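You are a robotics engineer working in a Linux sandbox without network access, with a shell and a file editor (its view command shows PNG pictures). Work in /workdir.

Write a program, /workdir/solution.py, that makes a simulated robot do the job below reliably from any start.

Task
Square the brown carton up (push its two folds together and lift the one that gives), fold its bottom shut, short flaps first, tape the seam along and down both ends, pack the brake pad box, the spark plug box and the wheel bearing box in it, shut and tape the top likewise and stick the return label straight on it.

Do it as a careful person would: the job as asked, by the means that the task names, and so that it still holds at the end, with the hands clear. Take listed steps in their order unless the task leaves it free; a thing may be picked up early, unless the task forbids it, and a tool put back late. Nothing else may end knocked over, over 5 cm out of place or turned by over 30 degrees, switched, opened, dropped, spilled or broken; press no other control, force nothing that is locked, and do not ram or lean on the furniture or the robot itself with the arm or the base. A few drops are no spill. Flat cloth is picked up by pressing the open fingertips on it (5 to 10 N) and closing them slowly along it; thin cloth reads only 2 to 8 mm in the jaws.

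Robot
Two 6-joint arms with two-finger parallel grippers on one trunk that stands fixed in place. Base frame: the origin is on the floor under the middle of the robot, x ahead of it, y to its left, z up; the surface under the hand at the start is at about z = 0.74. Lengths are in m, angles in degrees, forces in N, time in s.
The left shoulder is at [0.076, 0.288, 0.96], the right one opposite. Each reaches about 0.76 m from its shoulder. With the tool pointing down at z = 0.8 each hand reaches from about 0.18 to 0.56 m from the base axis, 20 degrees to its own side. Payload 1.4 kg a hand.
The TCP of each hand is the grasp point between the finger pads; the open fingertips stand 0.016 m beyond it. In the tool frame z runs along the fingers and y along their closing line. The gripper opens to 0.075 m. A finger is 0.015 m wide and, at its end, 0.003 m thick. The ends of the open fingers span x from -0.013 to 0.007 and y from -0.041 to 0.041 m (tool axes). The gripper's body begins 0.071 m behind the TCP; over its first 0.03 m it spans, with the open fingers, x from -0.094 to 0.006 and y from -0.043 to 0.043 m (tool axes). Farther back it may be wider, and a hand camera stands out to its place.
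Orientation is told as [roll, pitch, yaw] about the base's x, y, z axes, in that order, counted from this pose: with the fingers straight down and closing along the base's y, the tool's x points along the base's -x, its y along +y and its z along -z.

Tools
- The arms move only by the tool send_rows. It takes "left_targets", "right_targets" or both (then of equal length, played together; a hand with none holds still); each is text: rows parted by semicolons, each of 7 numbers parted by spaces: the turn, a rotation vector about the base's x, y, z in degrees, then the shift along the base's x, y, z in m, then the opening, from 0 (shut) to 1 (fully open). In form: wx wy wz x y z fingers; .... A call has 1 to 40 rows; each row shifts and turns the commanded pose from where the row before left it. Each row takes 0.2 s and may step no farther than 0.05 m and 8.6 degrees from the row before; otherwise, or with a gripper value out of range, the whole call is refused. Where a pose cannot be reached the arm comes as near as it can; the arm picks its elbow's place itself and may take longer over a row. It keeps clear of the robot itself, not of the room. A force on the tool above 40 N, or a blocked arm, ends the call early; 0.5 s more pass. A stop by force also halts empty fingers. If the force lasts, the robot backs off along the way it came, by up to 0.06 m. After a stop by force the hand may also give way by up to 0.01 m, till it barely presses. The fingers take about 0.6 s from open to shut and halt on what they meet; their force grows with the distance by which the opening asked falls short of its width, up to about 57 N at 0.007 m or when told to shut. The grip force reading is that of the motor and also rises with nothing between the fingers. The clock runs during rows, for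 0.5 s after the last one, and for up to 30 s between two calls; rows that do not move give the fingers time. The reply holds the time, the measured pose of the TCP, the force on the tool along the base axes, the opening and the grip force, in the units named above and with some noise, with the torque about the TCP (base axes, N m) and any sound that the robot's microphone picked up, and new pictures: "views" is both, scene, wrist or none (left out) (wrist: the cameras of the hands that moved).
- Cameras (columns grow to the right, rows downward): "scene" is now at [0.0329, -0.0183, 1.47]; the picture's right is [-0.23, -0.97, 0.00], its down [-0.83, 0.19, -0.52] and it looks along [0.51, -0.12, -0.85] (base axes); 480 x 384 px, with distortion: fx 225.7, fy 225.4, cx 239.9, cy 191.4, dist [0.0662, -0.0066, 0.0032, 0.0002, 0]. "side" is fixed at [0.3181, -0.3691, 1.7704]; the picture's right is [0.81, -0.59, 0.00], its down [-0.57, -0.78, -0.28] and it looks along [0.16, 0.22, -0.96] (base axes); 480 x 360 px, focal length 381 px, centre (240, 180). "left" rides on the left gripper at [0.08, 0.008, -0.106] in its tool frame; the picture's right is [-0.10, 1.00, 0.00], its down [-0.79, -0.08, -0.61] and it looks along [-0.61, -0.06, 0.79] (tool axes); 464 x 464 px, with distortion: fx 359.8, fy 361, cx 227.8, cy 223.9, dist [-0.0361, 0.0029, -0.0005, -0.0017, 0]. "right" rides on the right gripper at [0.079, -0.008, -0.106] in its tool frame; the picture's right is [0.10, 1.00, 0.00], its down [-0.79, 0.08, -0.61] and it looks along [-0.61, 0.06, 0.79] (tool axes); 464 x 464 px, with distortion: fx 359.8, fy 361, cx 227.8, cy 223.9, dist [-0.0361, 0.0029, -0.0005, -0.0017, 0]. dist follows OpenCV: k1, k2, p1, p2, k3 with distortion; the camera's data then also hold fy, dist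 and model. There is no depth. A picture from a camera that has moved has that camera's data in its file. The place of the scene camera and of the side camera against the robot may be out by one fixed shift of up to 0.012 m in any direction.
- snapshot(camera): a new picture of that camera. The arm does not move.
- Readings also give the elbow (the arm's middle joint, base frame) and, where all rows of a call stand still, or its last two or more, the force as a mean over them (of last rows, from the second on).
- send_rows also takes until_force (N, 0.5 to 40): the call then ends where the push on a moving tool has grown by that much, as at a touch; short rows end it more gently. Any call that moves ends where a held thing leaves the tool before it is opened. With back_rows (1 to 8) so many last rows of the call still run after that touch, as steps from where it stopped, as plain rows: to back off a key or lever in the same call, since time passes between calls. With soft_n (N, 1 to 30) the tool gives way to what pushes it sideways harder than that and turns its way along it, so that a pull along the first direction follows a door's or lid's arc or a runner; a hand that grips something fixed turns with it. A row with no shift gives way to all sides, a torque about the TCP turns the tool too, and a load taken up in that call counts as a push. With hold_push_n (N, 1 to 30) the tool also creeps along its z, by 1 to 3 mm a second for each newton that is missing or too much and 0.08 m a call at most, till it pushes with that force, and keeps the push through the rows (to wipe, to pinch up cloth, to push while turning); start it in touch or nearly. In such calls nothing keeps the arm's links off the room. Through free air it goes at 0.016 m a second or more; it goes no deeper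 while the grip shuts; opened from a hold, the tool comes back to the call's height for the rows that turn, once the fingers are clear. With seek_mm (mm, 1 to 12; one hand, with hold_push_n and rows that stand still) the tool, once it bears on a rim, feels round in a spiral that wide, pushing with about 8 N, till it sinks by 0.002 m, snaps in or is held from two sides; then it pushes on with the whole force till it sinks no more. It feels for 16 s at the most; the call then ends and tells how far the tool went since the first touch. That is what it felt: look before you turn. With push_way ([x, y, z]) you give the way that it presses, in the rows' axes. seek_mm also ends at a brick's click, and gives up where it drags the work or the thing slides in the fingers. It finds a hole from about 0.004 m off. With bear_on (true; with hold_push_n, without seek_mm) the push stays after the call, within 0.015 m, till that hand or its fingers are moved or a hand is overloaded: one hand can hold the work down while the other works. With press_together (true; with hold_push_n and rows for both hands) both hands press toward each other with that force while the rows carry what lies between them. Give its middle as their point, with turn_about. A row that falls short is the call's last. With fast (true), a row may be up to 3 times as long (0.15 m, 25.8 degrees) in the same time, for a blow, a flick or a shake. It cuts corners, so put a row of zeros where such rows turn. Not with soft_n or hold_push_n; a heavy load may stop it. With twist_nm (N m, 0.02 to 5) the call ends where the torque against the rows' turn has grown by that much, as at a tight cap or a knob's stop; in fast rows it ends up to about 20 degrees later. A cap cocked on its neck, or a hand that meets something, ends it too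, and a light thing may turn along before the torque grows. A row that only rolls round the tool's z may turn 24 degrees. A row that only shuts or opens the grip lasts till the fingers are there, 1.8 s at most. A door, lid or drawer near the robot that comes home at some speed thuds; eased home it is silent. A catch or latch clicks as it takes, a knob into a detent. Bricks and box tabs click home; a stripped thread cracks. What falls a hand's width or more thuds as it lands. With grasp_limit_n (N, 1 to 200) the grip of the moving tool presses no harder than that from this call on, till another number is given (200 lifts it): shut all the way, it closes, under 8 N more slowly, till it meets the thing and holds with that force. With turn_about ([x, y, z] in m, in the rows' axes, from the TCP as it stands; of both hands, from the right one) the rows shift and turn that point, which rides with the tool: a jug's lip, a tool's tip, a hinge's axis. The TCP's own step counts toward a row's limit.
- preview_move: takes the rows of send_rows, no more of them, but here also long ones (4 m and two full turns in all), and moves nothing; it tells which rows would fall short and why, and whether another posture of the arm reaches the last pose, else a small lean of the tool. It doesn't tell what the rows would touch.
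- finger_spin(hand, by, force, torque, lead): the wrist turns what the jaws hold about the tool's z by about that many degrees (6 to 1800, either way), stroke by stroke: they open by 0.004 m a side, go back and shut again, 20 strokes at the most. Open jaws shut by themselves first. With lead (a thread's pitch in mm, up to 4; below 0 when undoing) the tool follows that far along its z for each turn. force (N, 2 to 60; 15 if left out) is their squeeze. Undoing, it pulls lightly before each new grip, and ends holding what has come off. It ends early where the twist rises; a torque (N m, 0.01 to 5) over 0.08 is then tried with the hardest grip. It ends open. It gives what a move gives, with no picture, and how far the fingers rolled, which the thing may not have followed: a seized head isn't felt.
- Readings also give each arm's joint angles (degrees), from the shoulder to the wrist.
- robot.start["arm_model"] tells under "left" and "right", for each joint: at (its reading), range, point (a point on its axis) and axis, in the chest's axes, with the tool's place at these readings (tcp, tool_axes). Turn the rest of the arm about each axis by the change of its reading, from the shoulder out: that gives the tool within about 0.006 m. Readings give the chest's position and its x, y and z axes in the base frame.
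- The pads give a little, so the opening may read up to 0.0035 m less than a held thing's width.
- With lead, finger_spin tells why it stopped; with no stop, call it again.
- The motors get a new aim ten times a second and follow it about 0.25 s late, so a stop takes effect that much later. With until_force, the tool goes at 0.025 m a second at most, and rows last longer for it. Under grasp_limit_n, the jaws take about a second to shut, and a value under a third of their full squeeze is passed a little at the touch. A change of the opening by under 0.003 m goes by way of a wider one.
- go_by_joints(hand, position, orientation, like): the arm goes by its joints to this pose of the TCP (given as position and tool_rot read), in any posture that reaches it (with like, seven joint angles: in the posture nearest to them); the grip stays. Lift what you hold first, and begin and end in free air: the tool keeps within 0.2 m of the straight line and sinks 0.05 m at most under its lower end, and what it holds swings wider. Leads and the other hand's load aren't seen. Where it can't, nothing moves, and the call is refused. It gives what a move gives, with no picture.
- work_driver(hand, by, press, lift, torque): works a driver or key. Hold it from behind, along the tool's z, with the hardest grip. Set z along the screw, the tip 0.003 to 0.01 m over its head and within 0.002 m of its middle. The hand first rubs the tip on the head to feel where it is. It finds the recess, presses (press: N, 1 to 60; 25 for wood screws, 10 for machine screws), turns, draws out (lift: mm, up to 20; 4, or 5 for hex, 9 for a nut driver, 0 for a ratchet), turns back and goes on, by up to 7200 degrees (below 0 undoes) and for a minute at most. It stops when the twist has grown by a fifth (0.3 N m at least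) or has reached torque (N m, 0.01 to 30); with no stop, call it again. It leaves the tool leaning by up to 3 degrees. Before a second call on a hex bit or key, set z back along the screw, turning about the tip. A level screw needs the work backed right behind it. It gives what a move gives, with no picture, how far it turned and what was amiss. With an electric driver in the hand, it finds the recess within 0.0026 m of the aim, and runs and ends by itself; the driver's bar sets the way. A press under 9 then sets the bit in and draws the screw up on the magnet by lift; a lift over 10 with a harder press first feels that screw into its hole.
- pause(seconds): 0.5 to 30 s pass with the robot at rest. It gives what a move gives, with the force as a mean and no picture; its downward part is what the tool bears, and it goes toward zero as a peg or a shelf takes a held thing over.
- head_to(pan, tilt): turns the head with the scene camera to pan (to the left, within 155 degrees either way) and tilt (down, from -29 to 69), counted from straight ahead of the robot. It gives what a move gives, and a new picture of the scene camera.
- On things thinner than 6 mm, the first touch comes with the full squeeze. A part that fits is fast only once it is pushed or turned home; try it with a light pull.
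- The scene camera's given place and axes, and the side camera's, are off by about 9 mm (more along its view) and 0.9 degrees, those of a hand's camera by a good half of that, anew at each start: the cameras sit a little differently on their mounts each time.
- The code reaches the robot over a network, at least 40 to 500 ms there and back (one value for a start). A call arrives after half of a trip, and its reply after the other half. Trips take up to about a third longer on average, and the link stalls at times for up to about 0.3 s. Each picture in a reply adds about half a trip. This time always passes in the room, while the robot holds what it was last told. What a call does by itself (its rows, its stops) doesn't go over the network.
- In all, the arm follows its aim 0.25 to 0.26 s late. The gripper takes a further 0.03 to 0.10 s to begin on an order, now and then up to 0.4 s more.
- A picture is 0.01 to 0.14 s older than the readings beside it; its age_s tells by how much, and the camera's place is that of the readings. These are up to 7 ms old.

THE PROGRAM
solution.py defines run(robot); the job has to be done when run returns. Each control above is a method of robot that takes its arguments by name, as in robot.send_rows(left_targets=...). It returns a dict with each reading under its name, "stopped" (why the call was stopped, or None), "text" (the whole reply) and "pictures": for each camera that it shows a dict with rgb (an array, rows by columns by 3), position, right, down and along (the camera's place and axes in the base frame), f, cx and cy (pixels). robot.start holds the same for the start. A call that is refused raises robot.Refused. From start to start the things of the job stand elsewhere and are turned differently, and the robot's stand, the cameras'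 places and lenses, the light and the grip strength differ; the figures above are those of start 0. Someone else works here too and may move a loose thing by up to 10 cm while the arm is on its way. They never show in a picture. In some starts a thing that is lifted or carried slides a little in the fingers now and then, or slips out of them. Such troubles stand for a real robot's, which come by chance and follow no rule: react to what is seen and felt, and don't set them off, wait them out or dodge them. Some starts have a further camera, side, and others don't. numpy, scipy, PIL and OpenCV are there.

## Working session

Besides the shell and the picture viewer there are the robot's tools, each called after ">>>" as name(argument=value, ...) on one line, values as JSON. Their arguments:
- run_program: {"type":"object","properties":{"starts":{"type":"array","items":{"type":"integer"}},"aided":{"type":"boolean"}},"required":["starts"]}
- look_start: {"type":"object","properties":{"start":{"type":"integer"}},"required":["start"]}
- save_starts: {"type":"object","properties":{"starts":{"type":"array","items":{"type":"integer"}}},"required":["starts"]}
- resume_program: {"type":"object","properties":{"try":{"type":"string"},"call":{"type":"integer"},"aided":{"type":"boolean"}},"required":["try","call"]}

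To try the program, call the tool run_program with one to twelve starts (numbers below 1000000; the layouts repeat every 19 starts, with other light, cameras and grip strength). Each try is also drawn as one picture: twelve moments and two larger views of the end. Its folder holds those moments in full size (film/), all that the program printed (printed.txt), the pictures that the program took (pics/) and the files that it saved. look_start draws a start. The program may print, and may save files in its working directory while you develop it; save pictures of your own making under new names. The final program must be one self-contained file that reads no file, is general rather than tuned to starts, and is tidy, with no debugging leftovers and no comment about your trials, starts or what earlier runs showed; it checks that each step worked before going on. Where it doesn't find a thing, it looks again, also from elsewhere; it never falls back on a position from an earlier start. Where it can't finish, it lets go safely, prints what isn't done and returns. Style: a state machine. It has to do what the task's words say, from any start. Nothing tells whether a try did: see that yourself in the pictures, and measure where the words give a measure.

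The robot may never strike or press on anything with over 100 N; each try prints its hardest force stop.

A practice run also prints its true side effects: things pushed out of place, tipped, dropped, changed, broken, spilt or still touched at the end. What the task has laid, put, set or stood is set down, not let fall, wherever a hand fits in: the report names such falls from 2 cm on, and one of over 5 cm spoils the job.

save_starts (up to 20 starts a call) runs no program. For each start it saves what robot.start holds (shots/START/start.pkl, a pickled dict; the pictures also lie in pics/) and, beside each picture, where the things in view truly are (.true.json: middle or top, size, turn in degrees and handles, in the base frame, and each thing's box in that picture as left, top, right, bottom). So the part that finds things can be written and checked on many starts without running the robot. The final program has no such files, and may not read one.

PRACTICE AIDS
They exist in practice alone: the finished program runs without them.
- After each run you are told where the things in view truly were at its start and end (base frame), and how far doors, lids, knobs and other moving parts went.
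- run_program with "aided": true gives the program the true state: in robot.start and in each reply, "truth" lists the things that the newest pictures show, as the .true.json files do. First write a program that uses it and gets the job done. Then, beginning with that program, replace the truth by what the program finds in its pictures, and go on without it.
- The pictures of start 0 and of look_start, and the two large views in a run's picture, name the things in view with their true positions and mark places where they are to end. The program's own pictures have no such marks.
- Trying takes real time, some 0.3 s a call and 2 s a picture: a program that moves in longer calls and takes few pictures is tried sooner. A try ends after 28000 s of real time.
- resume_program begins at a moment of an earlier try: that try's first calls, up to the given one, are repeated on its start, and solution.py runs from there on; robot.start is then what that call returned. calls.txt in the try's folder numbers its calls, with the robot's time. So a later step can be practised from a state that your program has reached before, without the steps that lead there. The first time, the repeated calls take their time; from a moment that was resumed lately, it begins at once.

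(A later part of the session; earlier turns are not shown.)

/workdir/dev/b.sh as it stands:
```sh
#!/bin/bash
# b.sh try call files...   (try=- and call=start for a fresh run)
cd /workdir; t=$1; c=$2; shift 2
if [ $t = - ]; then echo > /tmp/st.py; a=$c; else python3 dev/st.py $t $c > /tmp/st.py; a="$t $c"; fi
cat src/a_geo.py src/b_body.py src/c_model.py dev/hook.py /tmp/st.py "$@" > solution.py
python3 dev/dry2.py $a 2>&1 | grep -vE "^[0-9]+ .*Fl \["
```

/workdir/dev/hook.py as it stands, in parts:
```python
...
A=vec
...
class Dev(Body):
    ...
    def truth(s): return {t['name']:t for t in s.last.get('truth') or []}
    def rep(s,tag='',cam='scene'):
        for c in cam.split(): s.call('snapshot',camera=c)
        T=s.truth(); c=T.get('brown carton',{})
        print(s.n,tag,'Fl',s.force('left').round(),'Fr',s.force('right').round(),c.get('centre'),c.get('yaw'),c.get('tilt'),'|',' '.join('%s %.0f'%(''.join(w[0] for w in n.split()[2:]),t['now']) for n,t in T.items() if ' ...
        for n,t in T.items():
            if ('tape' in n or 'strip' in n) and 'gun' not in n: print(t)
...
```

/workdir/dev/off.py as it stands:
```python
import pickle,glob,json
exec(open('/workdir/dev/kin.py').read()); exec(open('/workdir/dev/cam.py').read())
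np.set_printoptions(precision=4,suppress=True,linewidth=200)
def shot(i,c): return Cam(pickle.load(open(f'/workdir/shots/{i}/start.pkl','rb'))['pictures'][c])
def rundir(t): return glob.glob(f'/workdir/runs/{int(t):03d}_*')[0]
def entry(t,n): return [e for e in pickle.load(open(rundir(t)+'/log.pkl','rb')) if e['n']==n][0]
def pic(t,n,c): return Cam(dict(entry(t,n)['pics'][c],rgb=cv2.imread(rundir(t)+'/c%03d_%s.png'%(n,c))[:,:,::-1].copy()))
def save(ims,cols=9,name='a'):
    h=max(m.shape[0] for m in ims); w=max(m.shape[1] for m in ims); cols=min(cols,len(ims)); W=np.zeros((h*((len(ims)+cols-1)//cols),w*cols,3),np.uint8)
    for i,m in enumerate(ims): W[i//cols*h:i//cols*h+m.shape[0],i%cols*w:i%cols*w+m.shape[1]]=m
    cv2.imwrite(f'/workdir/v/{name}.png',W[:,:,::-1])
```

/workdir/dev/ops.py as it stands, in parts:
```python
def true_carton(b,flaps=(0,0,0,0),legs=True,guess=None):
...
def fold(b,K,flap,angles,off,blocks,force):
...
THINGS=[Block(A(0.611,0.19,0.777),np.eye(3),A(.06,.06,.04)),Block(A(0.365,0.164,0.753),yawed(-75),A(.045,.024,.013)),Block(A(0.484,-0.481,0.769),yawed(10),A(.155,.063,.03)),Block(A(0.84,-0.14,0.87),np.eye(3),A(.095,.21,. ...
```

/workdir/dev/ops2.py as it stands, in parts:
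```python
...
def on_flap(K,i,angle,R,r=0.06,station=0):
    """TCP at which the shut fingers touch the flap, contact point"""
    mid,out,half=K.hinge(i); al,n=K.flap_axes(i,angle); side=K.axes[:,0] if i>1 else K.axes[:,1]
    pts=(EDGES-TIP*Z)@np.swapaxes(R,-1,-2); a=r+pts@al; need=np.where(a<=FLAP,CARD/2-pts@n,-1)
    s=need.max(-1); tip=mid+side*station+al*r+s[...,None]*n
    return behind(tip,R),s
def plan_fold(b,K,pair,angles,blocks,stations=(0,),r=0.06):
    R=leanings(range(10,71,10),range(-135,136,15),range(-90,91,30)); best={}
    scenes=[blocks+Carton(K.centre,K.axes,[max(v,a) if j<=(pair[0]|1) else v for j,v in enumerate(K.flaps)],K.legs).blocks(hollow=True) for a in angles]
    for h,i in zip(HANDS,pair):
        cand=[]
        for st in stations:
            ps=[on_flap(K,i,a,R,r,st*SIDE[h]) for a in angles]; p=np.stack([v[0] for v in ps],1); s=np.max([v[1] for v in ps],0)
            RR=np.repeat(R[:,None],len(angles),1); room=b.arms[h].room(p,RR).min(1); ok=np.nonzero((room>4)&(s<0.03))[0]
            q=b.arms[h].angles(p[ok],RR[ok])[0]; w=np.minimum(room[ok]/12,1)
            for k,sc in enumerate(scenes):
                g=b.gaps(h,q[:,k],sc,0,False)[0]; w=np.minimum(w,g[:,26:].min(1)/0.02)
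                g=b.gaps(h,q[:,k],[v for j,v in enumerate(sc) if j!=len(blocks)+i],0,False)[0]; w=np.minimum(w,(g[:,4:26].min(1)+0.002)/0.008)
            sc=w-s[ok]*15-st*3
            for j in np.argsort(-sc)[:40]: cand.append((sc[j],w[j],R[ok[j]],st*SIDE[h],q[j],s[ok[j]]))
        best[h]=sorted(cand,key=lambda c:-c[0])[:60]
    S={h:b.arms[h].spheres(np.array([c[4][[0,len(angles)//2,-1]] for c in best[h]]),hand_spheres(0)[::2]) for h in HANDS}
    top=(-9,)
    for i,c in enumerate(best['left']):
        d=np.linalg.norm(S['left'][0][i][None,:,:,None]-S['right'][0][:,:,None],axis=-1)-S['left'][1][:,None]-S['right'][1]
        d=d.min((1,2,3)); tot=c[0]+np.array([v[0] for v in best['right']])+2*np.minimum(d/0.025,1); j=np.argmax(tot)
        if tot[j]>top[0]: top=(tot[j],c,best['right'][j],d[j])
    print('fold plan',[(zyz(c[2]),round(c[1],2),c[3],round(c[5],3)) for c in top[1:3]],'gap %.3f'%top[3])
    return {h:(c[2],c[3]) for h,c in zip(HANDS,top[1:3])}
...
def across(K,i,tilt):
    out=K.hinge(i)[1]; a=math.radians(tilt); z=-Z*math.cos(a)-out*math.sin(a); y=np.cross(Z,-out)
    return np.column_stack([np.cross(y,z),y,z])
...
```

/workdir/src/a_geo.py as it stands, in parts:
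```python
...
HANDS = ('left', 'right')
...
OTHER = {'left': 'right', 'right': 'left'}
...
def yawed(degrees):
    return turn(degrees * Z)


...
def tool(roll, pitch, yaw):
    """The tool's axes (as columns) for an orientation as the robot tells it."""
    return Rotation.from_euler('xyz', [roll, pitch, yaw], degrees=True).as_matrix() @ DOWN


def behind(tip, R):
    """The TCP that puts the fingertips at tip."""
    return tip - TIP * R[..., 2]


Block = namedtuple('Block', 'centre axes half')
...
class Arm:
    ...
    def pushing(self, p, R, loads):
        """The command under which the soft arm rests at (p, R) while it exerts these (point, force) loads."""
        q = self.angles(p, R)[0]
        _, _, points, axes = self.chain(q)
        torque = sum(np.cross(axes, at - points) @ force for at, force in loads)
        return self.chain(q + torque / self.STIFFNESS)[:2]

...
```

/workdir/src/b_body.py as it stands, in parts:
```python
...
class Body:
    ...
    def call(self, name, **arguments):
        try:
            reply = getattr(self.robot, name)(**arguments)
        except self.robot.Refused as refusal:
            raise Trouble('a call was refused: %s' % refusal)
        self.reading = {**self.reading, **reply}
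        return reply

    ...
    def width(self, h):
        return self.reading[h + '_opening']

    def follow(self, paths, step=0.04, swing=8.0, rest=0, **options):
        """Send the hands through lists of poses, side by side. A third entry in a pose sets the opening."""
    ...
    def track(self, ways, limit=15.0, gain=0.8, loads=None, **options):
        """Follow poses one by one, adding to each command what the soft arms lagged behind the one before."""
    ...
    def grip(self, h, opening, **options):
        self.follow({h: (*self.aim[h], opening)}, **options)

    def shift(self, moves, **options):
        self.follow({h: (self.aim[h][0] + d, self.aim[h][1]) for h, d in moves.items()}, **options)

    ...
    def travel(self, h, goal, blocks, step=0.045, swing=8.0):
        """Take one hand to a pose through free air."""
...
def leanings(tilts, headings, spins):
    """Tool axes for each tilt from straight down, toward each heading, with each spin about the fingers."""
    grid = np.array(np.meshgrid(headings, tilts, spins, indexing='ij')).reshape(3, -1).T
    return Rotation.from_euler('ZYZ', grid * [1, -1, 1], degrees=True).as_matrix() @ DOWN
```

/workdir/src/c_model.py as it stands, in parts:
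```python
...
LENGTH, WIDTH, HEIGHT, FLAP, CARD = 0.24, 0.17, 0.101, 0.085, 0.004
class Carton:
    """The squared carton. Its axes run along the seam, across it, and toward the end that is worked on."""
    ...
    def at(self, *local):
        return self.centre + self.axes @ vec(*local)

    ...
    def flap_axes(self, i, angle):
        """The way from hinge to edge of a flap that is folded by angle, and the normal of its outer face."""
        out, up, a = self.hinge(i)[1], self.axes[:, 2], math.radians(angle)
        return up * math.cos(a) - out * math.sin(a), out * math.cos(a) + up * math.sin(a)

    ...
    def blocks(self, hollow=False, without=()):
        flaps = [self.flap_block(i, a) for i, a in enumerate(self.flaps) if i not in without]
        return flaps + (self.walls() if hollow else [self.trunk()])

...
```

>>> resume_program(try="028_start14", call=83, aided=true)

```text
start 14: the program ran to its end; ended at 200 s after 46 calls; force stops 0; side effects: rt carton front bottom is still touched; picture: runs/029_start14/film.png
truly, at the start (base frame, m): brown carton middle [0.46, -0.06, 0.742], turned -90.0 degrees; brake pad box middle [0.321, 0.267, 0.757], turned -93.0 degrees; brown carton inside top [0.415, -0.06, 0.828], turned -90.0 degrees; spark plug box middle [0.365, 0.119, 0.753], turned -65.0 degrees; wheel bearing box middle [0.545, 0.323, 0.752], turned 61.0 degrees; return label middle [0.585, 0.19, 0.815], turned -90.0 degrees; brown carton front bottom flap middle [0.366, -0.06, 0.742], turned to 0.0 degrees (shut 90.0, open 0.0); brown carton left bottom flap middle [0.37, -0.025, 0.749], turned to 0.0 degrees (shut 90.0, open 0.0); brown carton back bottom flap middle [0.366, -0.23, 0.752], turned to 0.0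 degrees (shut 90.0, open 0.0); brown carton left wall middle [0.46, -0.025, 0.749], turned to 2.0 degrees (shut 90.0, open 0.0); brown carton back wall middle [0.46, -0.23, 0.752], turned to 178.0 degrees (shut 90.0, open 0.0); brown carton left top flap middle [0.55, -0.025, 0.749], turned to 0.0 degrees (shut 90.0, open 0.0); brown carton front top flap middle [0.554, -0.06, 0.742], turned to 0.0 degrees (shut 90.0, open 0.0); label feeder middle [0.611, 0.19, 0.777], turned -90.0 degrees; brown carton back top flap middle [0.554, -0.23, 0.752], turned to 0.0 degrees (shut 90.0, open 0.0)
truly, at the end (base frame, m): brown carton middle [0.25, -0.152, 0.872], turned -82.0 degrees; brake pad box middle [0.313, 0.295, 0.757], turned -92.0 degrees; brown carton inside top [0.334, -0.14, 0.919], turned -82.0 degrees; spark plug box middle [0.365, 0.164, 0.753], turned -75.0 degrees; wheel bearing box middle [0.545, 0.323, 0.752], turned 61.0 degrees; return label middle [0.585, 0.19, 0.815], turned -90.0 degrees; brown carton front bottom flap middle [0.279, -0.148, 0.952], turned to 47.9 degrees (shut 90.0, open 0.0); brown carton back bottom flap middle [0.409, -0.133, 0.969], turned to 14.0 degrees (shut 90.0, open 0.0); brown carton left bottom flap middle [0.323, -0.064, 0.918], turned to 94.1 degrees (shut 90.0, open 0.0); brown carton right bottom flap middle [0.346, -0.22, 0.916], turned to 97.1 degrees (shut 90.0, open 0.0); brown carton back wall middle [0.422, -0.131, 0.877], turned to 91.0 degrees (shut 90.0, open 0.0); brown carton left wall middle [0.32, -0.021, 0.874], turned to 89.0 degrees (shut 90.0, open 0.0); brown carton front top flap middle [0.254, -0.152, 0.778], turned to 1.4 degrees (shut 90.0, open 0.0); brown carton back top flap middle [0.426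, -0.131, 0.784], turned to -1.4 degrees (shut 90.0, open 0.0); brown carton right top flap middle [0.355, -0.262, 0.785], turned to 0.4 degrees (shut 90.0, open 0.0); label feeder middle [0.611, 0.19, 0.777], turned -90.0 degrees
truly, parts that move: brown carton front bottom flap turns from 90 (shut) to 0 (open) degrees: 0 at the start, -1.4 to 81 on the way, 47.9 at the end; brown carton left bottom flap turns from 90 (shut) to 0 (open) degrees: 0 at the start, 0 to 171.4 on the way, 94.1 at the end; brown carton back bottom flap turns from 90 (shut) to 0 (open) degrees: 0 at the start, 0 to 32.9 on the way, 14 at the end; brown carton left wall turns from 90 (shut) to 0 (open) degrees: 2 at the start, 2 to 89.5 on the way, 89 at the end; brown carton back wall turns from 90 (shut) to 0 (open) degrees: 178 at the start, 90.5 to 178 on the way, 91 at the end; brown carton left top flap turns from 90 (shut) to 0 (open) degrees: 0 at the start, -0.5 to 0 on the way, -0.5 at the end; brown carton front top flap turns from 90 (shut) to 0 (open) degrees: 0 at the start, -0.3 to 5.2 on the way, 1.4 at the end; brown carton back top flap turns from 90 (shut) to 0 (open) degrees: 0 at the start, -3.2 to 0.6 on the way, -1.4 at the end
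carton [ 0.4305 -0.1235  0.876 ] 87.0
90 ready Fl [ 2. -1.  1.] Fr [-1.  1.  2.] [0.344, -0.117, 0.876] -93.0 90 | lbf 95 rbf 88 lw 89 rw 89
92 107.5 Fl [-4.  1.  0.] Fr [0. 2. 3.] [0.344, -0.117, 0.876] -93.0 90 | lbf 121 rbf 118 lw 89 rw 89
94 130.0 Fl [-4. -0.  0.] Fr [1. 3. 2.] [0.344, -0.117, 0.876] -93.0 90 | lbf 137 rbf 142 rw 89 lw 89
96 152.5 Fl [-1. -3.  2.] Fr [1. 3. 2.] [0.344, -0.117, 0.876] -93.0 90 | rbf 165 lbf 152 rw 88 lw 88
98 175.0 Fl [-3. -2.  0.] Fr [2. 5. 1.] [0.346, -0.122, 0.876] -92.0 90 | rbf 172 lbf 171 rw 88 lw 88
100 free Fl [-1.  0. -1.] Fr [-1.  0. -1.] [0.346, -0.121, 0.876] -92.0 90 | lbf 94 rbf 98 lw 88 rw 88
carton [ 0.4325 -0.1265  0.876 ] 88.0
107 pinched Fl [1. 0. 0.] Fr [-0.  0.  3.] [0.345, -0.12, 0.876] -94.0 90 | rbf 98 lbf 94 rw 88 lw 88
109 slid Fl [ 1.  0. -0.] Fr [2. 2. 6.] [0.313, -0.136, 0.876] -74.0 90 | rbf 98 lbf 94 rw 88 lw 88
112 free Fl [ 1. -0. -0.] Fr [-1. -1. -0.] [0.313, -0.136, 0.876] -73.0 90 | rbf 98 lbf 94 lw 88 rw 88
carton [ 0.3965 -0.114   0.876 ] 107.0
fold plan [((-30, 70, 0), np.float64(1.0), 0, np.float64(0.008)), ((60, 30, -30), np.float64(1.0), 0, np.float64(0.02))] gap 0.027
119 ready Fl [-1. -0.  0.] Fr [5. 1. 1.] [0.301, -0.139, 0.876] -74.0 90 | bbf 4 fbf 3 lbf 94 rbf 98 lw 88 rw 88
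121 22.0 Fl [-7. -1.  3.] Fr [8. 2. 1.] [0.302, -0.141, 0.876] -74.0 90 | bbf 21 fbf 15 rbf 98 lbf 94 rw 88 lw 88
123 44.0 Fl [-7. -2.  6.] Fr [9. 4. 3.] [0.302, -0.141, 0.876] -74.0 90 | bbf 26 fbf 26 lbf 94 rbf 98 rw 88 lw 88
125 66.0 Fl [-5. -2.  6.] Fr [8. 3. 8.] [0.301, -0.142, 0.876] -74.0 90 | bbf 30 fbf 50 lbf 94 rbf 98 lw 88 rw 88
127 88.0 Fl [-2. -1.  6.] Fr [ 5.  0. 10.] [0.295, -0.143, 0.876] -74.0 90 | bbf 32 fbf 81 lbf 94 rbf 98 lw 88 rw 88 ftf 5 btf -3
129 free Fl [1. 0. 0.] Fr [-4. -0. -0.] [0.25, -0.152, 0.872] -82.0 88 | fbf 48 bbf 14 lbf 94 rbf 97 lw 89 rw 89
```

```bash
cd /workdir; cat >> dev/ops2.py <<'E'
def fold4(b,K,pair,Rs,top,blocks,force,opening=0.6,r=0.06,start=0,st=(0,0),verbose=True):
    job=dict(zip(HANDS,zip(pair,Rs,st)))
    def pose(h,a,gap=0):
        i,R,s=job[h]; R=R(a) if callable(R) else R
        return on_flap(K,i,a,R,r,s)[0]+gap*K.flap_axes(i,a)[1],R
    def push(h,a,F,along=None):
        p,R=pose(h,a); return b.arms[h].pushing(p,R,[(p,-F*K.flap_axes(job[h][0],a if along is None else along)[1])])
    grid=np.arange(-20,top+21,2.); arc={h:np.array([pose(h,a)[0] for a in grid]) for h in HANDS}
    now=lambda h:grid[np.argmin(np.linalg.norm(arc[h]-b.pose(h)[0],axis=1))]
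    for h in HANDS: b.grip(h,opening); b.travel(h,pose(h,start,0.02),blocks+K.blocks(hollow=True))
    b.follow({h:push(h,start,force/2) for h in HANDS},step=0.012); b.rep('ready')
    F={h:force for h in HANDS}; goal=start
    for n in range(22):
        goal=min(top,max(goal,min(now(h) for h in HANDS)+16))
        b.follow({h:push(h,goal,F[h],goal-6) for h in HANDS},step=0.015)
        for h in HANDS: F[h]=np.clip(F[h]+0.12*(goal-now(h)),1,14)
        if verbose: b.rep('%.0f: %s'%(goal,[(int(now(h)),round(float(F[h]),1)) for h in HANDS]))
        if min(now(h) for h in HANDS)>top-5: break
    far=min(now(h) for h in HANDS); rest=0.59*(far-12)
    b.follow({h:[pose(h,a) for a in np.linspace(now(h),rest,4)]+[pose(h,rest,0.025)] for h in HANDS},step=0.015); b.rep('free')
    for i in pair: K.flaps[i]=rest
E
sed -i 's/sc=w-s\[ok\]\*15-st\*3/sc=w-s[ok]*40-st*3/' dev/ops2.py
cat > dev/y2.py <<'E'
def exp(b):
    K=true_carton(b,(94,98,0,0),guess=Carton(A(0.3965,-0.114,0.876),yawed(107),(94,98,0,0)))
    P=plan_fold(b,K,(3,2),np.linspace(0,90,5),THINGS)
    b.travel('right',(A(0.27,-0.25,1.0),tool(0,-30,30)),THINGS+K.blocks(hollow=True))
    fold4(b,K,(3,2),[P[h][0] for h in HANDS],90,THINGS,8,0)
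E
dev/b.sh 029 112 dev/ops.py dev/ops2.py dev/y2.py
```

```text
fold plan [((-75, 40, 90), np.float64(1.0), 0, np.float64(0.008)), ((15, 50, -90), np.float64(1.0), 0, np.float64(0.004))] gap 0.043
116 left [ 0.502 -0.071  0.999] BAD 1 (-5.6, 10, array([-29.,  64.,   0.,  86., -27.,  52.]))
119 left [ 0.461 -0.086  0.999] BAD 1 (-0.6, 0, array([-30.,  64.,   0.,  87., -28.,  52.]))
```

```bash
cd /workdir; sed -i 's/np.linspace(0,90,5),THINGS)/np.linspace(-25,90,5),THINGS)/' dev/y2.py; dev/b.sh 029 112 dev/ops.py dev/ops2.py dev/y2.py
```

```text
fold plan [((-90, 60, 90), np.float64(0.55), 0, np.float64(0.013)), ((15, 50, 90), np.float64(1.0), 0, np.float64(0.005))] gap 0.045
```

>>> resume_program(try="029_start14", call=112, aided=true)

```text
start 14: the program ran to its end; ended at 202 s after 22 calls; force stops 0; side effects: none; picture: runs/030_start14/film.png
truly, at the start (base frame, m): brown carton middle [0.46, -0.06, 0.742], turned -90.0 degrees; brake pad box middle [0.321, 0.267, 0.757], turned -93.0 degrees; brown carton inside top [0.415, -0.06, 0.828], turned -90.0 degrees; spark plug box middle [0.365, 0.119, 0.753], turned -65.0 degrees; wheel bearing box middle [0.545, 0.323, 0.752], turned 61.0 degrees; return label middle [0.585, 0.19, 0.815], turned -90.0 degrees; brown carton front bottom flap middle [0.366, -0.06, 0.742], turned to 0.0 degrees (shut 90.0, open 0.0); brown carton left bottom flap middle [0.37, -0.025, 0.749], turned to 0.0 degrees (shut 90.0, open 0.0); brown carton back bottom flap middle [0.366, -0.23, 0.752], turned to 0.0 degrees (shut 90.0, open 0.0); brown carton left wall middle [0.46, -0.025, 0.749], turned to 2.0 degrees (shut 90.0, open 0.0); brown carton back wall middle [0.46, -0.23, 0.752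], turned to 178.0 degrees (shut 90.0, open 0.0); brown carton left top flap middle [0.55, -0.025, 0.749], turned to 0.0 degrees (shut 90.0, open 0.0); brown carton front top flap middle [0.554, -0.06, 0.742], turned to 0.0 degrees (shut 90.0, open 0.0); label feeder middle [0.611, 0.19, 0.777], turned -90.0 degrees; brown carton back top flap middle [0.554, -0.23, 0.752], turned to 0.0 degrees (shut 90.0, open 0.0)
truly, at the end (base frame, m): brown carton middle [0.248, -0.167, 0.876], turned -67.0 degrees; brake pad box middle [0.313, 0.295, 0.757], turned -92.0 degrees; brown carton inside top [0.328, -0.134, 0.921], turned -67.0 degrees; spark plug box middle [0.365, 0.164, 0.753], turned -75.0 degrees; wheel bearing box middle [0.545, 0.323, 0.752], turned 61.0 degrees; return label middle [0.585, 0.19, 0.815], turned -90.0 degrees; brown carton back bottom flap middle [0.409, -0.107, 0.97], turned to 1.4 degrees (shut 90.0, open 0.0); brown carton front bottom flap middle [0.272, -0.157, 0.961], turned to 38.1 degrees (shut 90.0, open 0.0); brown carton right bottom flap middle [0.361, -0.209, 0.918], turned to 97.1 degrees (shut 90.0, open 0.0); brown carton left bottom flap middle [0.297, -0.065, 0.92], turned to 94.4 degrees (shut 90.0, open 0.0); brown carton back wall middle [0.41, -0.106, 0.876], turned to 92.3 degrees (shut 90.0, open 0.0); brown carton right wall middle [0.376, -0.249, 0.876], turned to 87.7 degrees (shut 90.0, open 0.0); brown carton left wall middle [0.282, -0.024, 0.876], turned to 87.7 degrees (shut 90.0, open 0.0); brown carton front top flap middle [0.249, -0.167, 0.783], turned to 1.7 degrees (shut 90.0, open 0.0); brown carton back top flap middle [0.41, -0.106, 0.783], turned to -0.1 degrees (shut 90.0, open 0.0); brown carton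 left top flap middle [0.282, -0.024, 0.787], turned to -0.5 degrees (shut 90.0, open 0.0)
truly, parts that move: brown carton front bottom flap turns from 90 (shut) to 0 (open) degrees: 0 at the start, -1.4 to 76.1 on the way, 38.1 at the end; brown carton left bottom flap turns from 90 (shut) to 0 (open) degrees: 0 at the start, 0 to 171.4 on the way, 94.4 at the end; brown carton back bottom flap turns from 90 (shut) to 0 (open) degrees: 0 at the start, 0 to 14.8 on the way, 1.4 at the end; brown carton left wall turns from 90 (shut) to 0 (open) degrees: 2 at the start, 2 to 88.9 on the way, 87.7 at the end; brown carton back wall turns from 90 (shut) to 0 (open) degrees: 178 at the start, 91.1 to 178 on the way, 92.3 at the end; brown carton left top flap turns from 90 (shut) to 0 (open) degrees: 0 at the start, -0.5 to 0 on the way, -0.5 at the end; brown carton front top flap turns from 90 (shut) to 0 (open) degrees: 0 at the start, -0.3 to 5.2 on the way, 1.7 at the end; brown carton back top flap turns from 90 (shut) to 0 (open) degrees: 0 at the start, -1.6 to 0.9 on the way, -0.1 at the end
carton [ 0.3965 -0.114   0.876 ] 107.0
fold plan [((-90, 60, 90), np.float64(0.55), 0, np.float64(0.013)), ((15, 50, 90), np.float64(1.0), 0, np.float64(0.005))] gap 0.045
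120 ready Fl [ 6. -1.  1.] Fr [-4. -2.  0.] [0.305, -0.139, 0.876] -73.0 90 | bbf 3 fbf 5 lbf 94 rbf 98 lw 88 rw 88
122 12: [(16, 7.5), (8, 8.5)] Fl [10.  1.  1.] Fr [-8. -3.  2.] [0.306, -0.139, 0.876] -73.0 90 | fbf 15 bbf 12 lbf 94 rbf 98 lw 88 rw 88
124 24: [(20, 8.0), (20, 9.0)] Fl [10.  1.  2.] Fr [-8. -2.  2.] [0.306, -0.139, 0.876] -73.0 90 | fbf 28 bbf 15 lbf 94 rbf 98 lw 88 rw 88
126 36: [(30, 8.7), (34, 9.2)] Fl [11.  2.  3.] Fr [-7. -2.  4.] [0.299, -0.141, 0.876] -73.0 90 | fbf 48 bbf 13 rbf 98 lbf 94 rw 88 lw 88 ftf 4
128 46: [(70, 5.8), (48, 9.0)] Fl [8. 1. 1.] Fr [-5. -1.  3.] [0.276, -0.155, 0.876] -68.0 90 | bbf 5 fbf 70 rbf 97 lbf 94 rw 88 lw 88 ftf 5
130 64: [(100, 1.5), (70, 8.2)] Fl [ 4. -0. -1.] Fr [-1. -0.  4.] [0.24, -0.165, 0.874] -67.0 88 | fbf 61 rbf 97 lbf 94 rw 88 lw 88 ftf 3
132 86: [(100, 1.0), (94, 7.3)] Fl [ 4. -1.  0.] Fr [0. 1. 5.] [0.238, -0.165, 0.873] -68.0 88 | rbf 97 fbf 76 lbf 94 rw 88 lw 88 ftf 4
134 free Fl [-3.  2. -1.] Fr [ 1. -1. -1.] [0.248, -0.167, 0.876] -67.0 90 | fbf 38 rbf 97 lbf 94 rw 88 lw 88
```

```bash
cd /workdir; cat >> dev/ops2.py <<'E'
def fold5(b,K,Rs,blocks,r=0.066):
    flap=dict(right=2,left=3)
    def pose(h,a,gap=0,r=r): return on_flap(K,flap[h],a,Rs[h],r)[0]+gap*K.flap_axes(flap[h],a)[1],Rs[h]
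    def exert(h,pose,F): return b.arms[h].pushing(*pose,[(pose[0],F)])
    def one(h,brace,down):
        grid=np.arange(-20,111,2.); arc=np.array([pose(h,a)[0] for a in grid]); now=lambda:grid[np.argmin(np.linalg.norm(arc-b.pose(h)[0],axis=1))]
        F=7; goal=0
        for n in range(14):
            goal=min(92,max(goal,now()+18)); al,nm=K.flap_axes(flap[h],goal-8); f=-F*nm-2*al
            b.follow({h:exert(h,pose(h,goal),f),OTHER[h]:exert(OTHER[h],brace,-f*[1,1,0]*(0.7 if down>5 else 1)-down*Z)},step=0.015)
            F=np.clip(F+0.12*(goal-now()),2,14); b.rep('%.0f: %d %.1f'%(goal,now(),F))
            if now()>84: break
    start=dict(right=pose('right',0,0.02),left=pose('left',0,0.02,0.025))
    for h in HANDS[::-1]: b.grip(h,0); b.travel(h,start[h],blocks+K.blocks(hollow=True))
    b.follow(dict(right=pose('right',0),left=pose('left',0,0,0.025)),step=0.012); b.rep('ready')
    one('right',pose('left',0,0,0.025),0)
    b.follow(dict(right=exert('right',pose('right',90),-18*Z),left=[pose('left',0,0.015,0.025),pose('left',0,0.015),pose('left',0)]),step=0.015); b.rep('held')
    one('left',pose('right',90),18)
    b.follow({h:[pose(h,a) for a in (90,70,46)]+[pose(h,46,0.025)] for h in HANDS},step=0.015); b.rep('free')
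    K.flaps[2]=K.flaps[3]=46
E
cat > dev/y2.py <<'E'
def exp(b):
    K=true_carton(b,(94,98,0,0),guess=Carton(A(0.3965,-0.114,0.876),yawed(107),(94,98,0,0)))
    L=lambda *a:leanings([a[1]],[a[0]],[a[2]])[0]
    b.travel('right',(A(0.27,-0.25,1.0),tool(0,-30,30)),THINGS+K.blocks(hollow=True))
    fold5(b,K,dict(left=L(-75,60,0),right=L(30,45,0)),THINGS)
E
dev/b.sh 029 112 dev/ops.py dev/ops2.py dev/y2.py
```

```text
(no output)
```

>>> resume_program(try="029_start14", call=112, aided=true)

```text
start 14: the program ran to its end; ended at 208 s after 32 calls; force stops 0; side effects: none; picture: runs/031_start14/film.png
truly, at the start (base frame, m): brown carton middle [0.46, -0.06, 0.742], turned -90.0 degrees; brake pad box middle [0.321, 0.267, 0.757], turned -93.0 degrees; brown carton inside top [0.415, -0.06, 0.828], turned -90.0 degrees; spark plug box middle [0.365, 0.119, 0.753], turned -65.0 degrees; wheel bearing box middle [0.545, 0.323, 0.752], turned 61.0 degrees; return label middle [0.585, 0.19, 0.815], turned -90.0 degrees; brown carton front bottom flap middle [0.366, -0.06, 0.742], turned to 0.0 degrees (shut 90.0, open 0.0); brown carton left bottom flap middle [0.37, -0.025, 0.749], turned to 0.0 degrees (shut 90.0, open 0.0); brown carton back bottom flap middle [0.366, -0.23, 0.752], turned to 0.0 degrees (shut 90.0, open 0.0); brown carton left wall middle [0.46, -0.025, 0.749], turned to 2.0 degrees (shut 90.0, open 0.0); brown carton back wall middle [0.46, -0.23, 0.752], turned to 178.0 degrees (shut 90.0, open 0.0); brown carton left top flap middle [0.55, -0.025, 0.749], turned to 0.0 degrees (shut 90.0, open 0.0); brown carton front top flap middle [0.554, -0.06, 0.742], turned to 0.0 degrees (shut 90.0, open 0.0); label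 feeder middle [0.611, 0.19, 0.777], turned -90.0 degrees; brown carton back top flap middle [0.554, -0.23, 0.752], turned to 0.0 degrees (shut 90.0, open 0.0)
truly, at the end (base frame, m): brown carton middle [0.329, -0.154, 0.876], turned -65.0 degrees; brake pad box middle [0.313, 0.295, 0.757], turned -92.0 degrees; brown carton inside top [0.407, -0.117, 0.921], turned -65.0 degrees; spark plug box middle [0.365, 0.164, 0.753], turned -75.0 degrees; wheel bearing box middle [0.545, 0.323, 0.752], turned 61.0 degrees; return label middle [0.585, 0.19, 0.815], turned -90.0 degrees; brown carton front bottom flap middle [0.36, -0.139, 0.953], turned to 53.2 degrees (shut 90.0, open 0.0); brown carton back bottom flap middle [0.459, -0.099, 0.956], turned to 47.8 degrees (shut 90.0, open 0.0); brown carton left bottom flap middle [0.373, -0.049, 0.92], turned to 94.4 degrees (shut 90.0, open 0.0); brown carton right bottom flap middle [0.444, -0.19, 0.918], turned to 97.3 degrees (shut 90.0, open 0.0); brown carton back wall middle [0.488, -0.085, 0.876], turned to 92.3 degrees (shut 90.0, open 0.0); brown carton left wall middle [0.356, -0.009, 0.876], turned to 87.7 degrees (shut 90.0, open 0.0); brown carton right wall middle [0.461, -0.23, 0.876], turned to 87.7 degrees (shut 90.0, open 0.0); brown carton front top flap middle [0.328, -0.154, 0.783], turned to -0.2 degrees (shut 90.0, open 0.0); brown carton back top flap middle [0.487, -0.086, 0.783], turned to 2.0 degrees (shut 90.0, open 0.0); brown carton left top flap middle [0.356, -0.009, 0.787], turned to -0.5 degrees (shut 90.0, open 0.0)
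truly, parts that move: brown carton front bottom flap turns from 90 (shut) to 0 (open) degrees: 0 at the start, 0 to 90.4 on the way, 53.2 at the end; brown carton left bottom flap turns from 90 (shut) to 0 (open) degrees: 0 at the start, 0 to 94.4 on the way, 94.4 at the end; brown carton back bottom flap turns from 90 (shut) to 0 (open) degrees: 0 at the start, 0 to 90.4 on the way, 47.8 at the end; brown carton left wall turns from 90 (shut) to 0 (open) degrees: 2 at the start, 2 to 87.7 on the way, 87.7 at the end; brown carton back wall turns from 90 (shut) to 0 (open) degrees: 178 at the start, 92.3 to 178 on the way, 92.3 at the end; brown carton left top flap turns from 90 (shut) to 0 (open) degrees: 0 at the start, -0.5 to 0 on the way, -0.5 at the end; brown carton front top flap turns from 90 (shut) to 0 (open) degrees: 0 at the start, -7.9 to 0.1 on the way, -0.2 at the end; brown carton back top flap turns from 90 (shut) to 0 (open) degrees: 0 at the start, 0 to 8.7 on the way, 2 at the end
carton [ 0.3965 -0.114   0.876 ] 107.0
120 ready Fl [ 4. -1. -1.] Fr [-1.  0. -0.] [0.308, -0.138, 0.876] -72.0 90 | lbf 94 rbf 98 lw 88 rw 88
122 8: 6 7.2 Fl [5. 2. 0.] Fr [-4. -2. -0.] [0.316, -0.156, 0.876] -66.0 90 | fbf 7 bbf 7 lbf 94 rbf 98 lw 88 rw 88
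124 24: 20 7.7 Fl [ 5.  3. -1.] Fr [-7. -3.  4.] [0.321, -0.157, 0.876] -65.0 90 | fbf 19 bbf 10 lbf 94 rbf 98 lw 88 rw 88
126 38: 36 8.0 Fl [7. 0. 1.] Fr [-5. -3.  4.] [0.322, -0.157, 0.876] -65.0 90 | fbf 38 bbf 10 lbf 94 rbf 98 lw 88 rw 88
128 54: 54 8.0 Fl [ 5.  0. -1.] Fr [-5. -2.  7.] [0.322, -0.157, 0.876] -65.0 90 | fbf 55 bbf 8 lbf 94 rbf 98 lw 88 rw 88
130 72: 74 7.7 Fl [ 1. -0. -0.] Fr [-2. -0.  6.] [0.322, -0.157, 0.876] -65.0 90 | fbf 79 bbf 5 lbf 94 rbf 98 lw 88 rw 88
132 92: 88 8.2 Fl [ 2. -0.  0.] Fr [-4. -2. 14.] [0.329, -0.154, 0.876] -65.0 90 | fbf 90 bbf 4 lbf 94 rbf 98 lw 88 rw 88 ftf -6 btf 6
134 held Fl [ 4. -1.  0.] Fr [-3. -1. 18.] [0.331, -0.153, 0.876] -65.0 90 | fbf 90 lbf 94 rbf 98 lw 88 rw 88 ftf -7 btf 8
136 16: 12 7.5 Fl [8. 2. 4.] Fr [-6. -2. 19.] [0.331, -0.153, 0.876] -65.0 90 | fbf 90 bbf 18 lbf 94 rbf 97 lw 88 rw 88 ftf -7 btf 8
138 30: 38 6.5 Fl [ 7. -1.  4.] Fr [-6. -2. 18.] [0.331, -0.153, 0.876] -65.0 90 | fbf 90 bbf 46 lbf 94 rbf 97 lw 88 rw 88 ftf -7 btf 8
140 56: 78 3.9 Fl [ 3. -1.  2.] Fr [-3. -1. 18.] [0.331, -0.152, 0.876] -65.0 90 | fbf 90 bbf 76 lbf 94 rbf 97 lw 88 rw 88 ftf -7 btf 8
142 92: 98 3.2 Fl [ 0. -1.  3.] Fr [-2.  0. 20.] [0.332, -0.152, 0.876] -65.0 90 | fbf 90 bbf 90 lbf 94 rbf 97 lw 88 rw 88 ftf -8 btf 9
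144 free Fl [-2.  1. -1.] Fr [-0. -1. -2.] [0.329, -0.154, 0.876] -65.0 90 | fbf 53 bbf 48 lbf 94 rbf 97 lw 88 rw 88
```

```bash
cd /workdir
python3 - <<'E'
exec(open('/workdir/dev/off.py').read())
for n in (2,7,9):
    e=entry(13,n)
    for t in e['r']['truth']:
        if 'gun' in t['name']: print(n,t)
E
cat > dev/ops3.py <<'E'
ROLLER=A(0.105,-0.058,0)
GUN_SPHERES=np.array([(0.03*math.cos(a),0.03*math.sin(a),0,0.033) for a in np.arange(6)*math.pi/3]+[(0.105,-0.058,w,0.013) for w in(-0.015,0.015)]+[(0.07,-0.035,0,0.028)]+[(u,-0.0255,0,0.017) for u in(-0.12,-0.145,-0.172)])
def true_gun(b,guess):
    if 'dry' in sys.argv[0]: return guess
    t=b.truth()['red tape gun']; G=yawed(t['yaw']); return A(*t['centre'])-G@A(-0.0365,-0.0085,0),G
def grasp_of(pitch,rev,ug=-0.09,dw=-0.004): return A(ug,-0.0255,dw),tool(0,-pitch,0)@(yawed(180) if rev else np.eye(3))
def comp(a,c): return a[0]+a[1]@c[0],a[1]@c[1]
def inv(a): return -a[1].T@a[0],a[1].T
def gun_blocks(g): return [Block(g[0]+g[1]@A(0.03,-0.005,0),g[1],A(0.087,0.062,0.029)),Block(g[0]+g[1]@A(-0.125,-0.0255,0),g[1],A(0.063,0.011,0.017))]
def take_gun(b,g,grasp,blocks):
    p,R=comp(g,grasp); b.grip('right',0.75); b.travel('right',(p+0.06*Z,R),blocks+gun_blocks(g)); b.track([{'right':(p+0.03*Z,R)},{'right':(p,R)},{'right':(p,R)}],step=0.02)
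    print('at',b.pose('right')[0]-p); b.grip('right',0); b.follow({'right':b.aim['right']},rest=2); print('width',b.width('right'))
def gun_cmd(b,g,grasp,F=A(0,0,0),W=3.6):
    p,R=comp(g,grasp); return b.arms['right'].pushing(p,R,[(g[0]+g[1]@ROLLER,F),(g[0]+g[1]@A(-0.02,-0.01,0),W*Z)])
def gun_at(roller,T,al):
    a=math.radians(al); u=-Z*math.cos(a)-T*math.sin(a); w=np.cross(Z,T); G=np.column_stack([u,np.cross(w,u),w]); return roller-G@ROLLER,G
def load_gun(b,grasp):
    o,G=inv(grasp); b.load['right']=np.c_[o+GUN_SPHERES[:,:3]@G.T,GUN_SPHERES[:,3]]
def hold_pose(b,K,s,dz,F,lat=0,tilt=45):
    R=across(K,0,tilt); t=K.at(s,lat,HEIGHT/2+0.004+dz); return b.arms['left'].pushing(behind(t,R),R,[(t,-F*Z)])
def show(b,*keys):
    for n,t in b.truth().items():
        if any(k in n for k in keys): print('   ',{k:v for k,v in t.items() if k not in('box','size','foot_top_z')})
E
cat > dev/y3.py <<'E'
def exp(b):
    K=true_carton(b,(94,98,53,48),guess=Carton(A(0.408,-0.119,0.876),yawed(115),(94,98,53,48)))
    b.travel('left',(A(0.33,0.15,1.05),tool(0,-40,-50)),THINGS+K.blocks())
    b.call('head_to',pan=-35,tilt=55)
    g=true_gun(b,(A(0.5185,-0.4663,0.769),yawed(10))); others=[THINGS[i] for i in(0,1,3)]+K.blocks(); print(g[0])
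    n=grasp_of(20,False); r=grasp_of(20,True)
    take_gun(b,g,n,others)
    way=[(g[0]+A(-0.04,0.0,0)*k+0.004*Z,yawed(50*k)@g[1]) for k in (0,0.33,0.66,1)]
    b.follow({'right':[gun_cmd(b,w,n) for w in way]+[gun_cmd(b,(way[-1][0]-0.008*Z,way[-1][1]),n,W=0)]},step=0.02); b.grip('right',0.75); b.shift({'right':0.07*Z}); b.rep('turned'); show(b,'gun')
    g=true_gun(b,way[-1]); take_gun(b,g,r,others); b.rep('taken'); show(b,'gun'); print(b.pose('right'))
    b.follow({'right':[gun_cmd(b,(g[0]+z*Z,g[1]),r) for z in (0.02,0.08)]},step=0.02); b.rep('lifted'); show(b,'gun'); load_gun(b,r)
    T=K.axes[:,0]
    b.travel('right',gun_cmd(b,gun_at(K.at(-0.17,0,0.02),T,15),r),others); b.rep('ready'); show(b,'gun')
    b.grip('left',1); b.travel('left',hold_pose(b,K,0.06,0.075,0),others)
    b.follow({'left':[hold_pose(b,K,0.06,0.04,6),hold_pose(b,K,0.06,0,15)]},step=0.012); b.rep('held','scene left side')
E
dev/b.sh 031 144 dev/ops.py dev/ops2.py dev/ops3.py dev/y3.py
```

```text
2 {'name': 'red tape gun', 'centre': [0.484, -0.481, 0.769], 'size': [0.307, 0.125, 0.058], 'yaw': 10.0, 'tilt': 0, 'foot_top_z': [0.74, 0.798], 'handles': [[0.395, -0.514, 0.769]]}
7 {'name': 'red tape gun', 'centre': [0.46, -0.469, 0.814], 'size': [0.307, 0.125, 0.058], 'yaw': 9.0, 'tilt': 15, 'foot_top_z': [0.744, 0.884], 'handles': [[0.373, -0.5, 0.836]]}
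9 {'name': 'red tape gun', 'centre': [0.446, -0.388, 0.911], 'size': [0.307, 0.125, 0.058], 'yaw': 68.0, 'tilt': 66, 'foot_top_z': [0.753, 1.07], 'handles': [[0.436, -0.441, 0.99]]}
[ 0.5185 -0.4663  0.769 ]
at [-0. -0.  0.]
width 0.0
at [0. 0. 0.]
width 0.0
(array([ 0.4556, -0.557 ,  0.769 ]), array([[ 0.4698,  0.866 ,  0.171 ],
       [ 0.8138, -0.5   ,  0.2962],
       [ 0.342 ,  0.    , -0.9397]]))
```

>>> resume_program(try="031_start14", call=144, aided=true)

```text
start 14: the program crashed; ended at 212 s after 3 calls; force stops 0; side effects: none; picture: runs/032_start14/film.png
truly, at the start (base frame, m): brown carton middle [0.46, -0.06, 0.742], turned -90.0 degrees; brake pad box middle [0.321, 0.267, 0.757], turned -93.0 degrees; brown carton inside top [0.415, -0.06, 0.828], turned -90.0 degrees; spark plug box middle [0.365, 0.119, 0.753], turned -65.0 degrees; wheel bearing box middle [0.545, 0.323, 0.752], turned 61.0 degrees; return label middle [0.585, 0.19, 0.815], turned -90.0 degrees; brown carton front bottom flap middle [0.366, -0.06, 0.742], turned to 0.0 degrees (shut 90.0, open 0.0); brown carton left bottom flap middle [0.37, -0.025, 0.749], turned to 0.0 degrees (shut 90.0, open 0.0); brown carton back bottom flap middle [0.366, -0.23, 0.752], turned to 0.0 degrees (shut 90.0, open 0.0); brown carton left wall middle [0.46, -0.025, 0.749], turned to 2.0 degrees (shut 90.0, open 0.0); brown carton back wall middle [0.46, -0.23, 0.752], turned to 178.0 degrees (shut 90.0, open 0.0); brown carton left top flap middle [0.55, -0.025, 0.749], turned to 0.0 degrees (shut 90.0, open 0.0); brown carton front top flap middle [0.554, -0.06, 0.742], turned to 0.0 degrees (shut 90.0, open 0.0); label feeder middle [0.611, 0.19, 0.777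], turned -90.0 degrees; brown carton back top flap middle [0.554, -0.23, 0.752], turned to 0.0 degrees (shut 90.0, open 0.0)
truly, at the end (base frame, m): brown carton middle [0.329, -0.154, 0.876], turned -65.0 degrees; brake pad box middle [0.313, 0.295, 0.757], turned -92.0 degrees; brown carton inside top [0.407, -0.117, 0.921], turned -65.0 degrees; spark plug box middle [0.365, 0.164, 0.753], turned -75.0 degrees; wheel bearing box middle [0.545, 0.323, 0.752], turned 61.0 degrees; return label middle [0.585, 0.19, 0.815], turned -90.0 degrees; brown carton front bottom flap middle [0.36, -0.139, 0.953], turned to 53.2 degrees (shut 90.0, open 0.0); brown carton left bottom flap middle [0.373, -0.049, 0.92], turned to 94.4 degrees (shut 90.0, open 0.0); brown carton back bottom flap middle [0.459, -0.099, 0.956], turned to 47.8 degrees (shut 90.0, open 0.0); brown carton right bottom flap middle [0.444, -0.19, 0.918], turned to 97.3 degrees (shut 90.0, open 0.0); brown carton left wall middle [0.356, -0.009, 0.876], turned to 87.7 degrees (shut 90.0, open 0.0); brown carton right wall middle [0.461, -0.23, 0.876], turned to 87.7 degrees (shut 90.0, open 0.0); brown carton back wall middle [0.488, -0.085, 0.876], turned to 92.3 degrees (shut 90.0, open 0.0); brown carton front top flap middle [0.328, -0.154, 0.783], turned to -0.2 degrees (shut 90.0, open 0.0); brown carton left top flap middle [0.356, -0.009, 0.787], turned to -0.5 degrees (shut 90.0, open 0.0); brown carton back top flap middle [0.487, -0.086, 0.783], turned to 2.0 degrees (shut 90.0, open 0.0)
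truly, parts that move: brown carton front bottom flap turns from 90 (shut) to 0 (open) degrees: 0 at the start, 0 to 90.4 on the way, 53.2 at the end; brown carton left bottom flap turns from 90 (shut) to 0 (open) degrees: 0 at the start, 0 to 94.4 on the way, 94.4 at the end; brown carton back bottom flap turns from 90 (shut) to 0 (open) degrees: 0 at the start, 0 to 90.4 on the way, 47.8 at the end; brown carton left wall turns from 90 (shut) to 0 (open) degrees: 2 at the start, 2 to 87.7 on the way, 87.7 at the end; brown carton back wall turns from 90 (shut) to 0 (open) degrees: 178 at the start, 92.3 to 178 on the way, 92.3 at the end; brown carton left top flap turns from 90 (shut) to 0 (open) degrees: 0 at the start, -0.5 to 0 on the way, -0.5 at the end; brown carton front top flap turns from 90 (shut) to 0 (open) degrees: 0 at the start, -7.9 to 0.1 on the way, -0.2 at the end; brown carton back top flap turns from 90 (shut) to 0 (open) degrees: 0 at the start, 0 to 8.7 on the way, 2 at the end
carton [ 0.4085 -0.1195  0.876 ] 115.0
Traceback (most recent call last):
  File "solution.py", line 446, in run
    try: exp(b)
         ~~~^^^
  File "solution.py", line 660, in exp
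    g=true_gun(b,(A(0.5185,-0.4663,0.769),yawed(10))); others=[THINGS[i] for i in(0,1,3)]+K.blocks(); print(g[0])
  File "solution.py", line 637, in true_gun
    t=b.truth()['red tape gun']; G=yawed(t['yaw']); return A(*t['centre'])-G@A(-0.0365,-0.0085,0),G
      ~~~~~~~~~^^^^^^^^^^^^^^^^
KeyError: 'red tape gun'
```

```bash
cd /workdir; sed -i "s/    if 'dry' in sys.argv\[0\]: return guess\$/    if 'dry' in sys.argv[0] or 'red tape gun' not in b.truth(): return guess/" dev/ops3.py; sed -i "s/b.rep('turned')/b.rep('turned','scene right')/; s/b.rep('taken')/b.rep('taken','right')/" dev/y3.py; dev/b.sh 031 144 dev/ops.py dev/ops2.py dev/ops3.py dev/y3.py | grep BAD
```

```text
(no output)
```

>>> resume_program(try="031_start14", call=144, aided=true)

```text
start 14: the program ran to its end; ended at 259 s after 33 calls; force stops 0; side effects: rt carton back bottom is still touched; rt carton front bottom is still touched; rt gun is still touched; picture: runs/033_start14/film.png
truly, at the start (base frame, m): brown carton middle [0.46, -0.06, 0.742], turned -90.0 degrees; brake pad box middle [0.321, 0.267, 0.757], turned -93.0 degrees; brown carton inside top [0.415, -0.06, 0.828], turned -90.0 degrees; spark plug box middle [0.365, 0.119, 0.753], turned -65.0 degrees; wheel bearing box middle [0.545, 0.323, 0.752], turned 61.0 degrees; return label middle [0.585, 0.19, 0.815], turned -90.0 degrees; brown carton front bottom flap middle [0.366, -0.06, 0.742], turned to 0.0 degrees (shut 90.0, open 0.0); brown carton left bottom flap middle [0.37, -0.025, 0.749], turned to 0.0 degrees (shut 90.0, open 0.0); brown carton back bottom flap middle [0.366, -0.23, 0.752], turned to 0.0 degrees (shut 90.0, open 0.0); brown carton left wall middle [0.46, -0.025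, 0.749], turned to 2.0 degrees (shut 90.0, open 0.0); brown carton back wall middle [0.46, -0.23, 0.752], turned to 178.0 degrees (shut 90.0, open 0.0); brown carton left top flap middle [0.55, -0.025, 0.749], turned to 0.0 degrees (shut 90.0, open 0.0); brown carton front top flap middle [0.554, -0.06, 0.742], turned to 0.0 degrees (shut 90.0, open 0.0); label feeder middle [0.611, 0.19, 0.777], turned -90.0 degrees; brown carton back top flap middle [0.554, -0.23, 0.752], turned to 0.0 degrees (shut 90.0, open 0.0)
truly, at the end (base frame, m): brown carton middle [0.328, -0.154, 0.876], turned -65.0 degrees; brake pad box middle [0.313, 0.295, 0.757], turned -92.0 degrees; brown carton inside top [0.406, -0.117, 0.921], turned -65.0 degrees; spark plug box middle [0.365, 0.164, 0.753], turned -75.0 degrees; wheel bearing box middle [0.545, 0.323, 0.752], turned 61.0 degrees; return label middle [0.585, 0.19, 0.815], turned -90.0 degrees; brown carton left bottom flap middle [0.372, -0.049, 0.92], turned to 94.4 degrees (shut 90.0, open 0.0); red tape gun middle [0.475, -0.29, 1.032], turned -91.0 degrees; brown carton left wall middle [0.355, -0.01, 0.876], turned to 87.7 degrees (shut 90.0, open 0.0); brown carton front bottom flap middle [0.367, -0.136, 0.927], turned to 89.5 degrees (shut 90.0, open 0.0); brown carton back bottom flap middle [0.448, -0.104, 0.927], turned to 90.4 degrees (shut 90.0, open 0.0); brown carton back wall middle [0.487, -0.086, 0.876], turned to 92.3 degrees (shut 90.0, open 0.0); brown carton left top flap middle [0.355, -0.009, 0.786], turned to -0.5 degrees (shut 90.0, open 0.0); brown carton right bottom flap middle [0.443, -0.191, 0.918], turned to 97.3 degrees (shut 90.0, open 0.0); brown carton front top flap middle [0.328,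 -0.154, 0.783], turned to 0.5 degrees (shut 90.0, open 0.0); brown carton right wall middle [0.46, -0.23, 0.876], turned to 87.7 degrees (shut 90.0, open 0.0)
truly, parts that move: brown carton front bottom flap turns from 90 (shut) to 0 (open) degrees: 0 at the start, 0 to 89.5 on the way, 89.5 at the end; brown carton left bottom flap turns from 90 (shut) to 0 (open) degrees: 0 at the start, 0 to 94.4 on the way, 94.4 at the end; brown carton back bottom flap turns from 90 (shut) to 0 (open) degrees: 0 at the start, 0 to 90.4 on the way, 90.4 at the end; brown carton left wall turns from 90 (shut) to 0 (open) degrees: 2 at the start, 2 to 87.7 on the way, 87.7 at the end; brown carton back wall turns from 90 (shut) to 0 (open) degrees: 178 at the start, 92.3 to 178 on the way, 92.3 at the end; brown carton left top flap turns from 90 (shut) to 0 (open) degrees: 0 at the start, -0.5 to 0 on the way, -0.5 at the end; brown carton front top flap turns from 90 (shut) to 0 (open) degrees: 0 at the start, -0.2 to 0.6 on the way, 0.5 at the end; brown carton back top flap turns from 90 (shut) to 0 (open) degrees: 0 at the start, 0 to 2 on the way, 1.2 at the end
carton [ 0.4085 -0.1195  0.876 ] 115.0
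[ 0.5185 -0.4663  0.769 ]
at [ 0.0034 -0.0013  0.0013]
width 0.0217
159 turned Fl [ 1. -0.  0.] Fr [ 0.  0. -0.] [0.329, -0.154, 0.876] -65.0 90 | lw 88 lbf 94 bbf 48 fbf 53 rbf 97
    {'name': 'red tape gun', 'centre': [0.471, -0.504, 0.769], 'yaw': 58.0, 'tilt': 0, 'handles': [[0.437, -0.592, 0.769]]}
at [ 0.0023 -0.0009  0.0004]
width 0.0221
167 taken Fl [ 0. -0. -0.] Fr [-1.  4.  3.] [0.329, -0.154, 0.876] -65.0 90 | lw 88 lbf 94 bbf 48 fbf 53 rbf 97
    {'name': 'red tape gun', 'centre': [0.474, -0.505, 0.769], 'yaw': 57.0, 'tilt': 0, 'handles': [[0.437, -0.593, 0.769]]}
(array([ 0.4591, -0.5593,  0.7652]), array([[ 0.5007,  0.8446,  0.1896],
       [ 0.7952, -0.5354,  0.2848],
       [ 0.342 ,  0.0082, -0.9397]]))
169 lifted Fl [ 1. -1.  0.] Fr [ 1. -0. -5.] [0.329, -0.154, 0.876] -65.0 90 | lw 88 lbf 94 bbf 48 fbf 53 rbf 97
    {'name': 'red tape gun', 'centre': [0.471, -0.504, 0.827], 'yaw': 56.0, 'tilt': 3, 'handles': [[0.434, -0.591, 0.826]]}
171 ready Fl [ 1. -0. -0.] Fr [ 1.  0. -2.] [0.329, -0.154, 0.876] -65.0 90 | rbf 97 bbf 48 fbf 53 lw 88 lbf 94
    {'name': 'red tape gun', 'centre': [0.476, -0.291, 1.032], 'yaw': -92.0, 'tilt': 85, 'handles': [[0.47, -0.256, 1.121]]}
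177 held Fl [-3.  6. 19.] Fr [ 2. -0. -2.] [0.328, -0.154, 0.876] -65.0 90 | lbf 94 lw 88 fbf 90 bbf 90 rbf 97 rw 88
```

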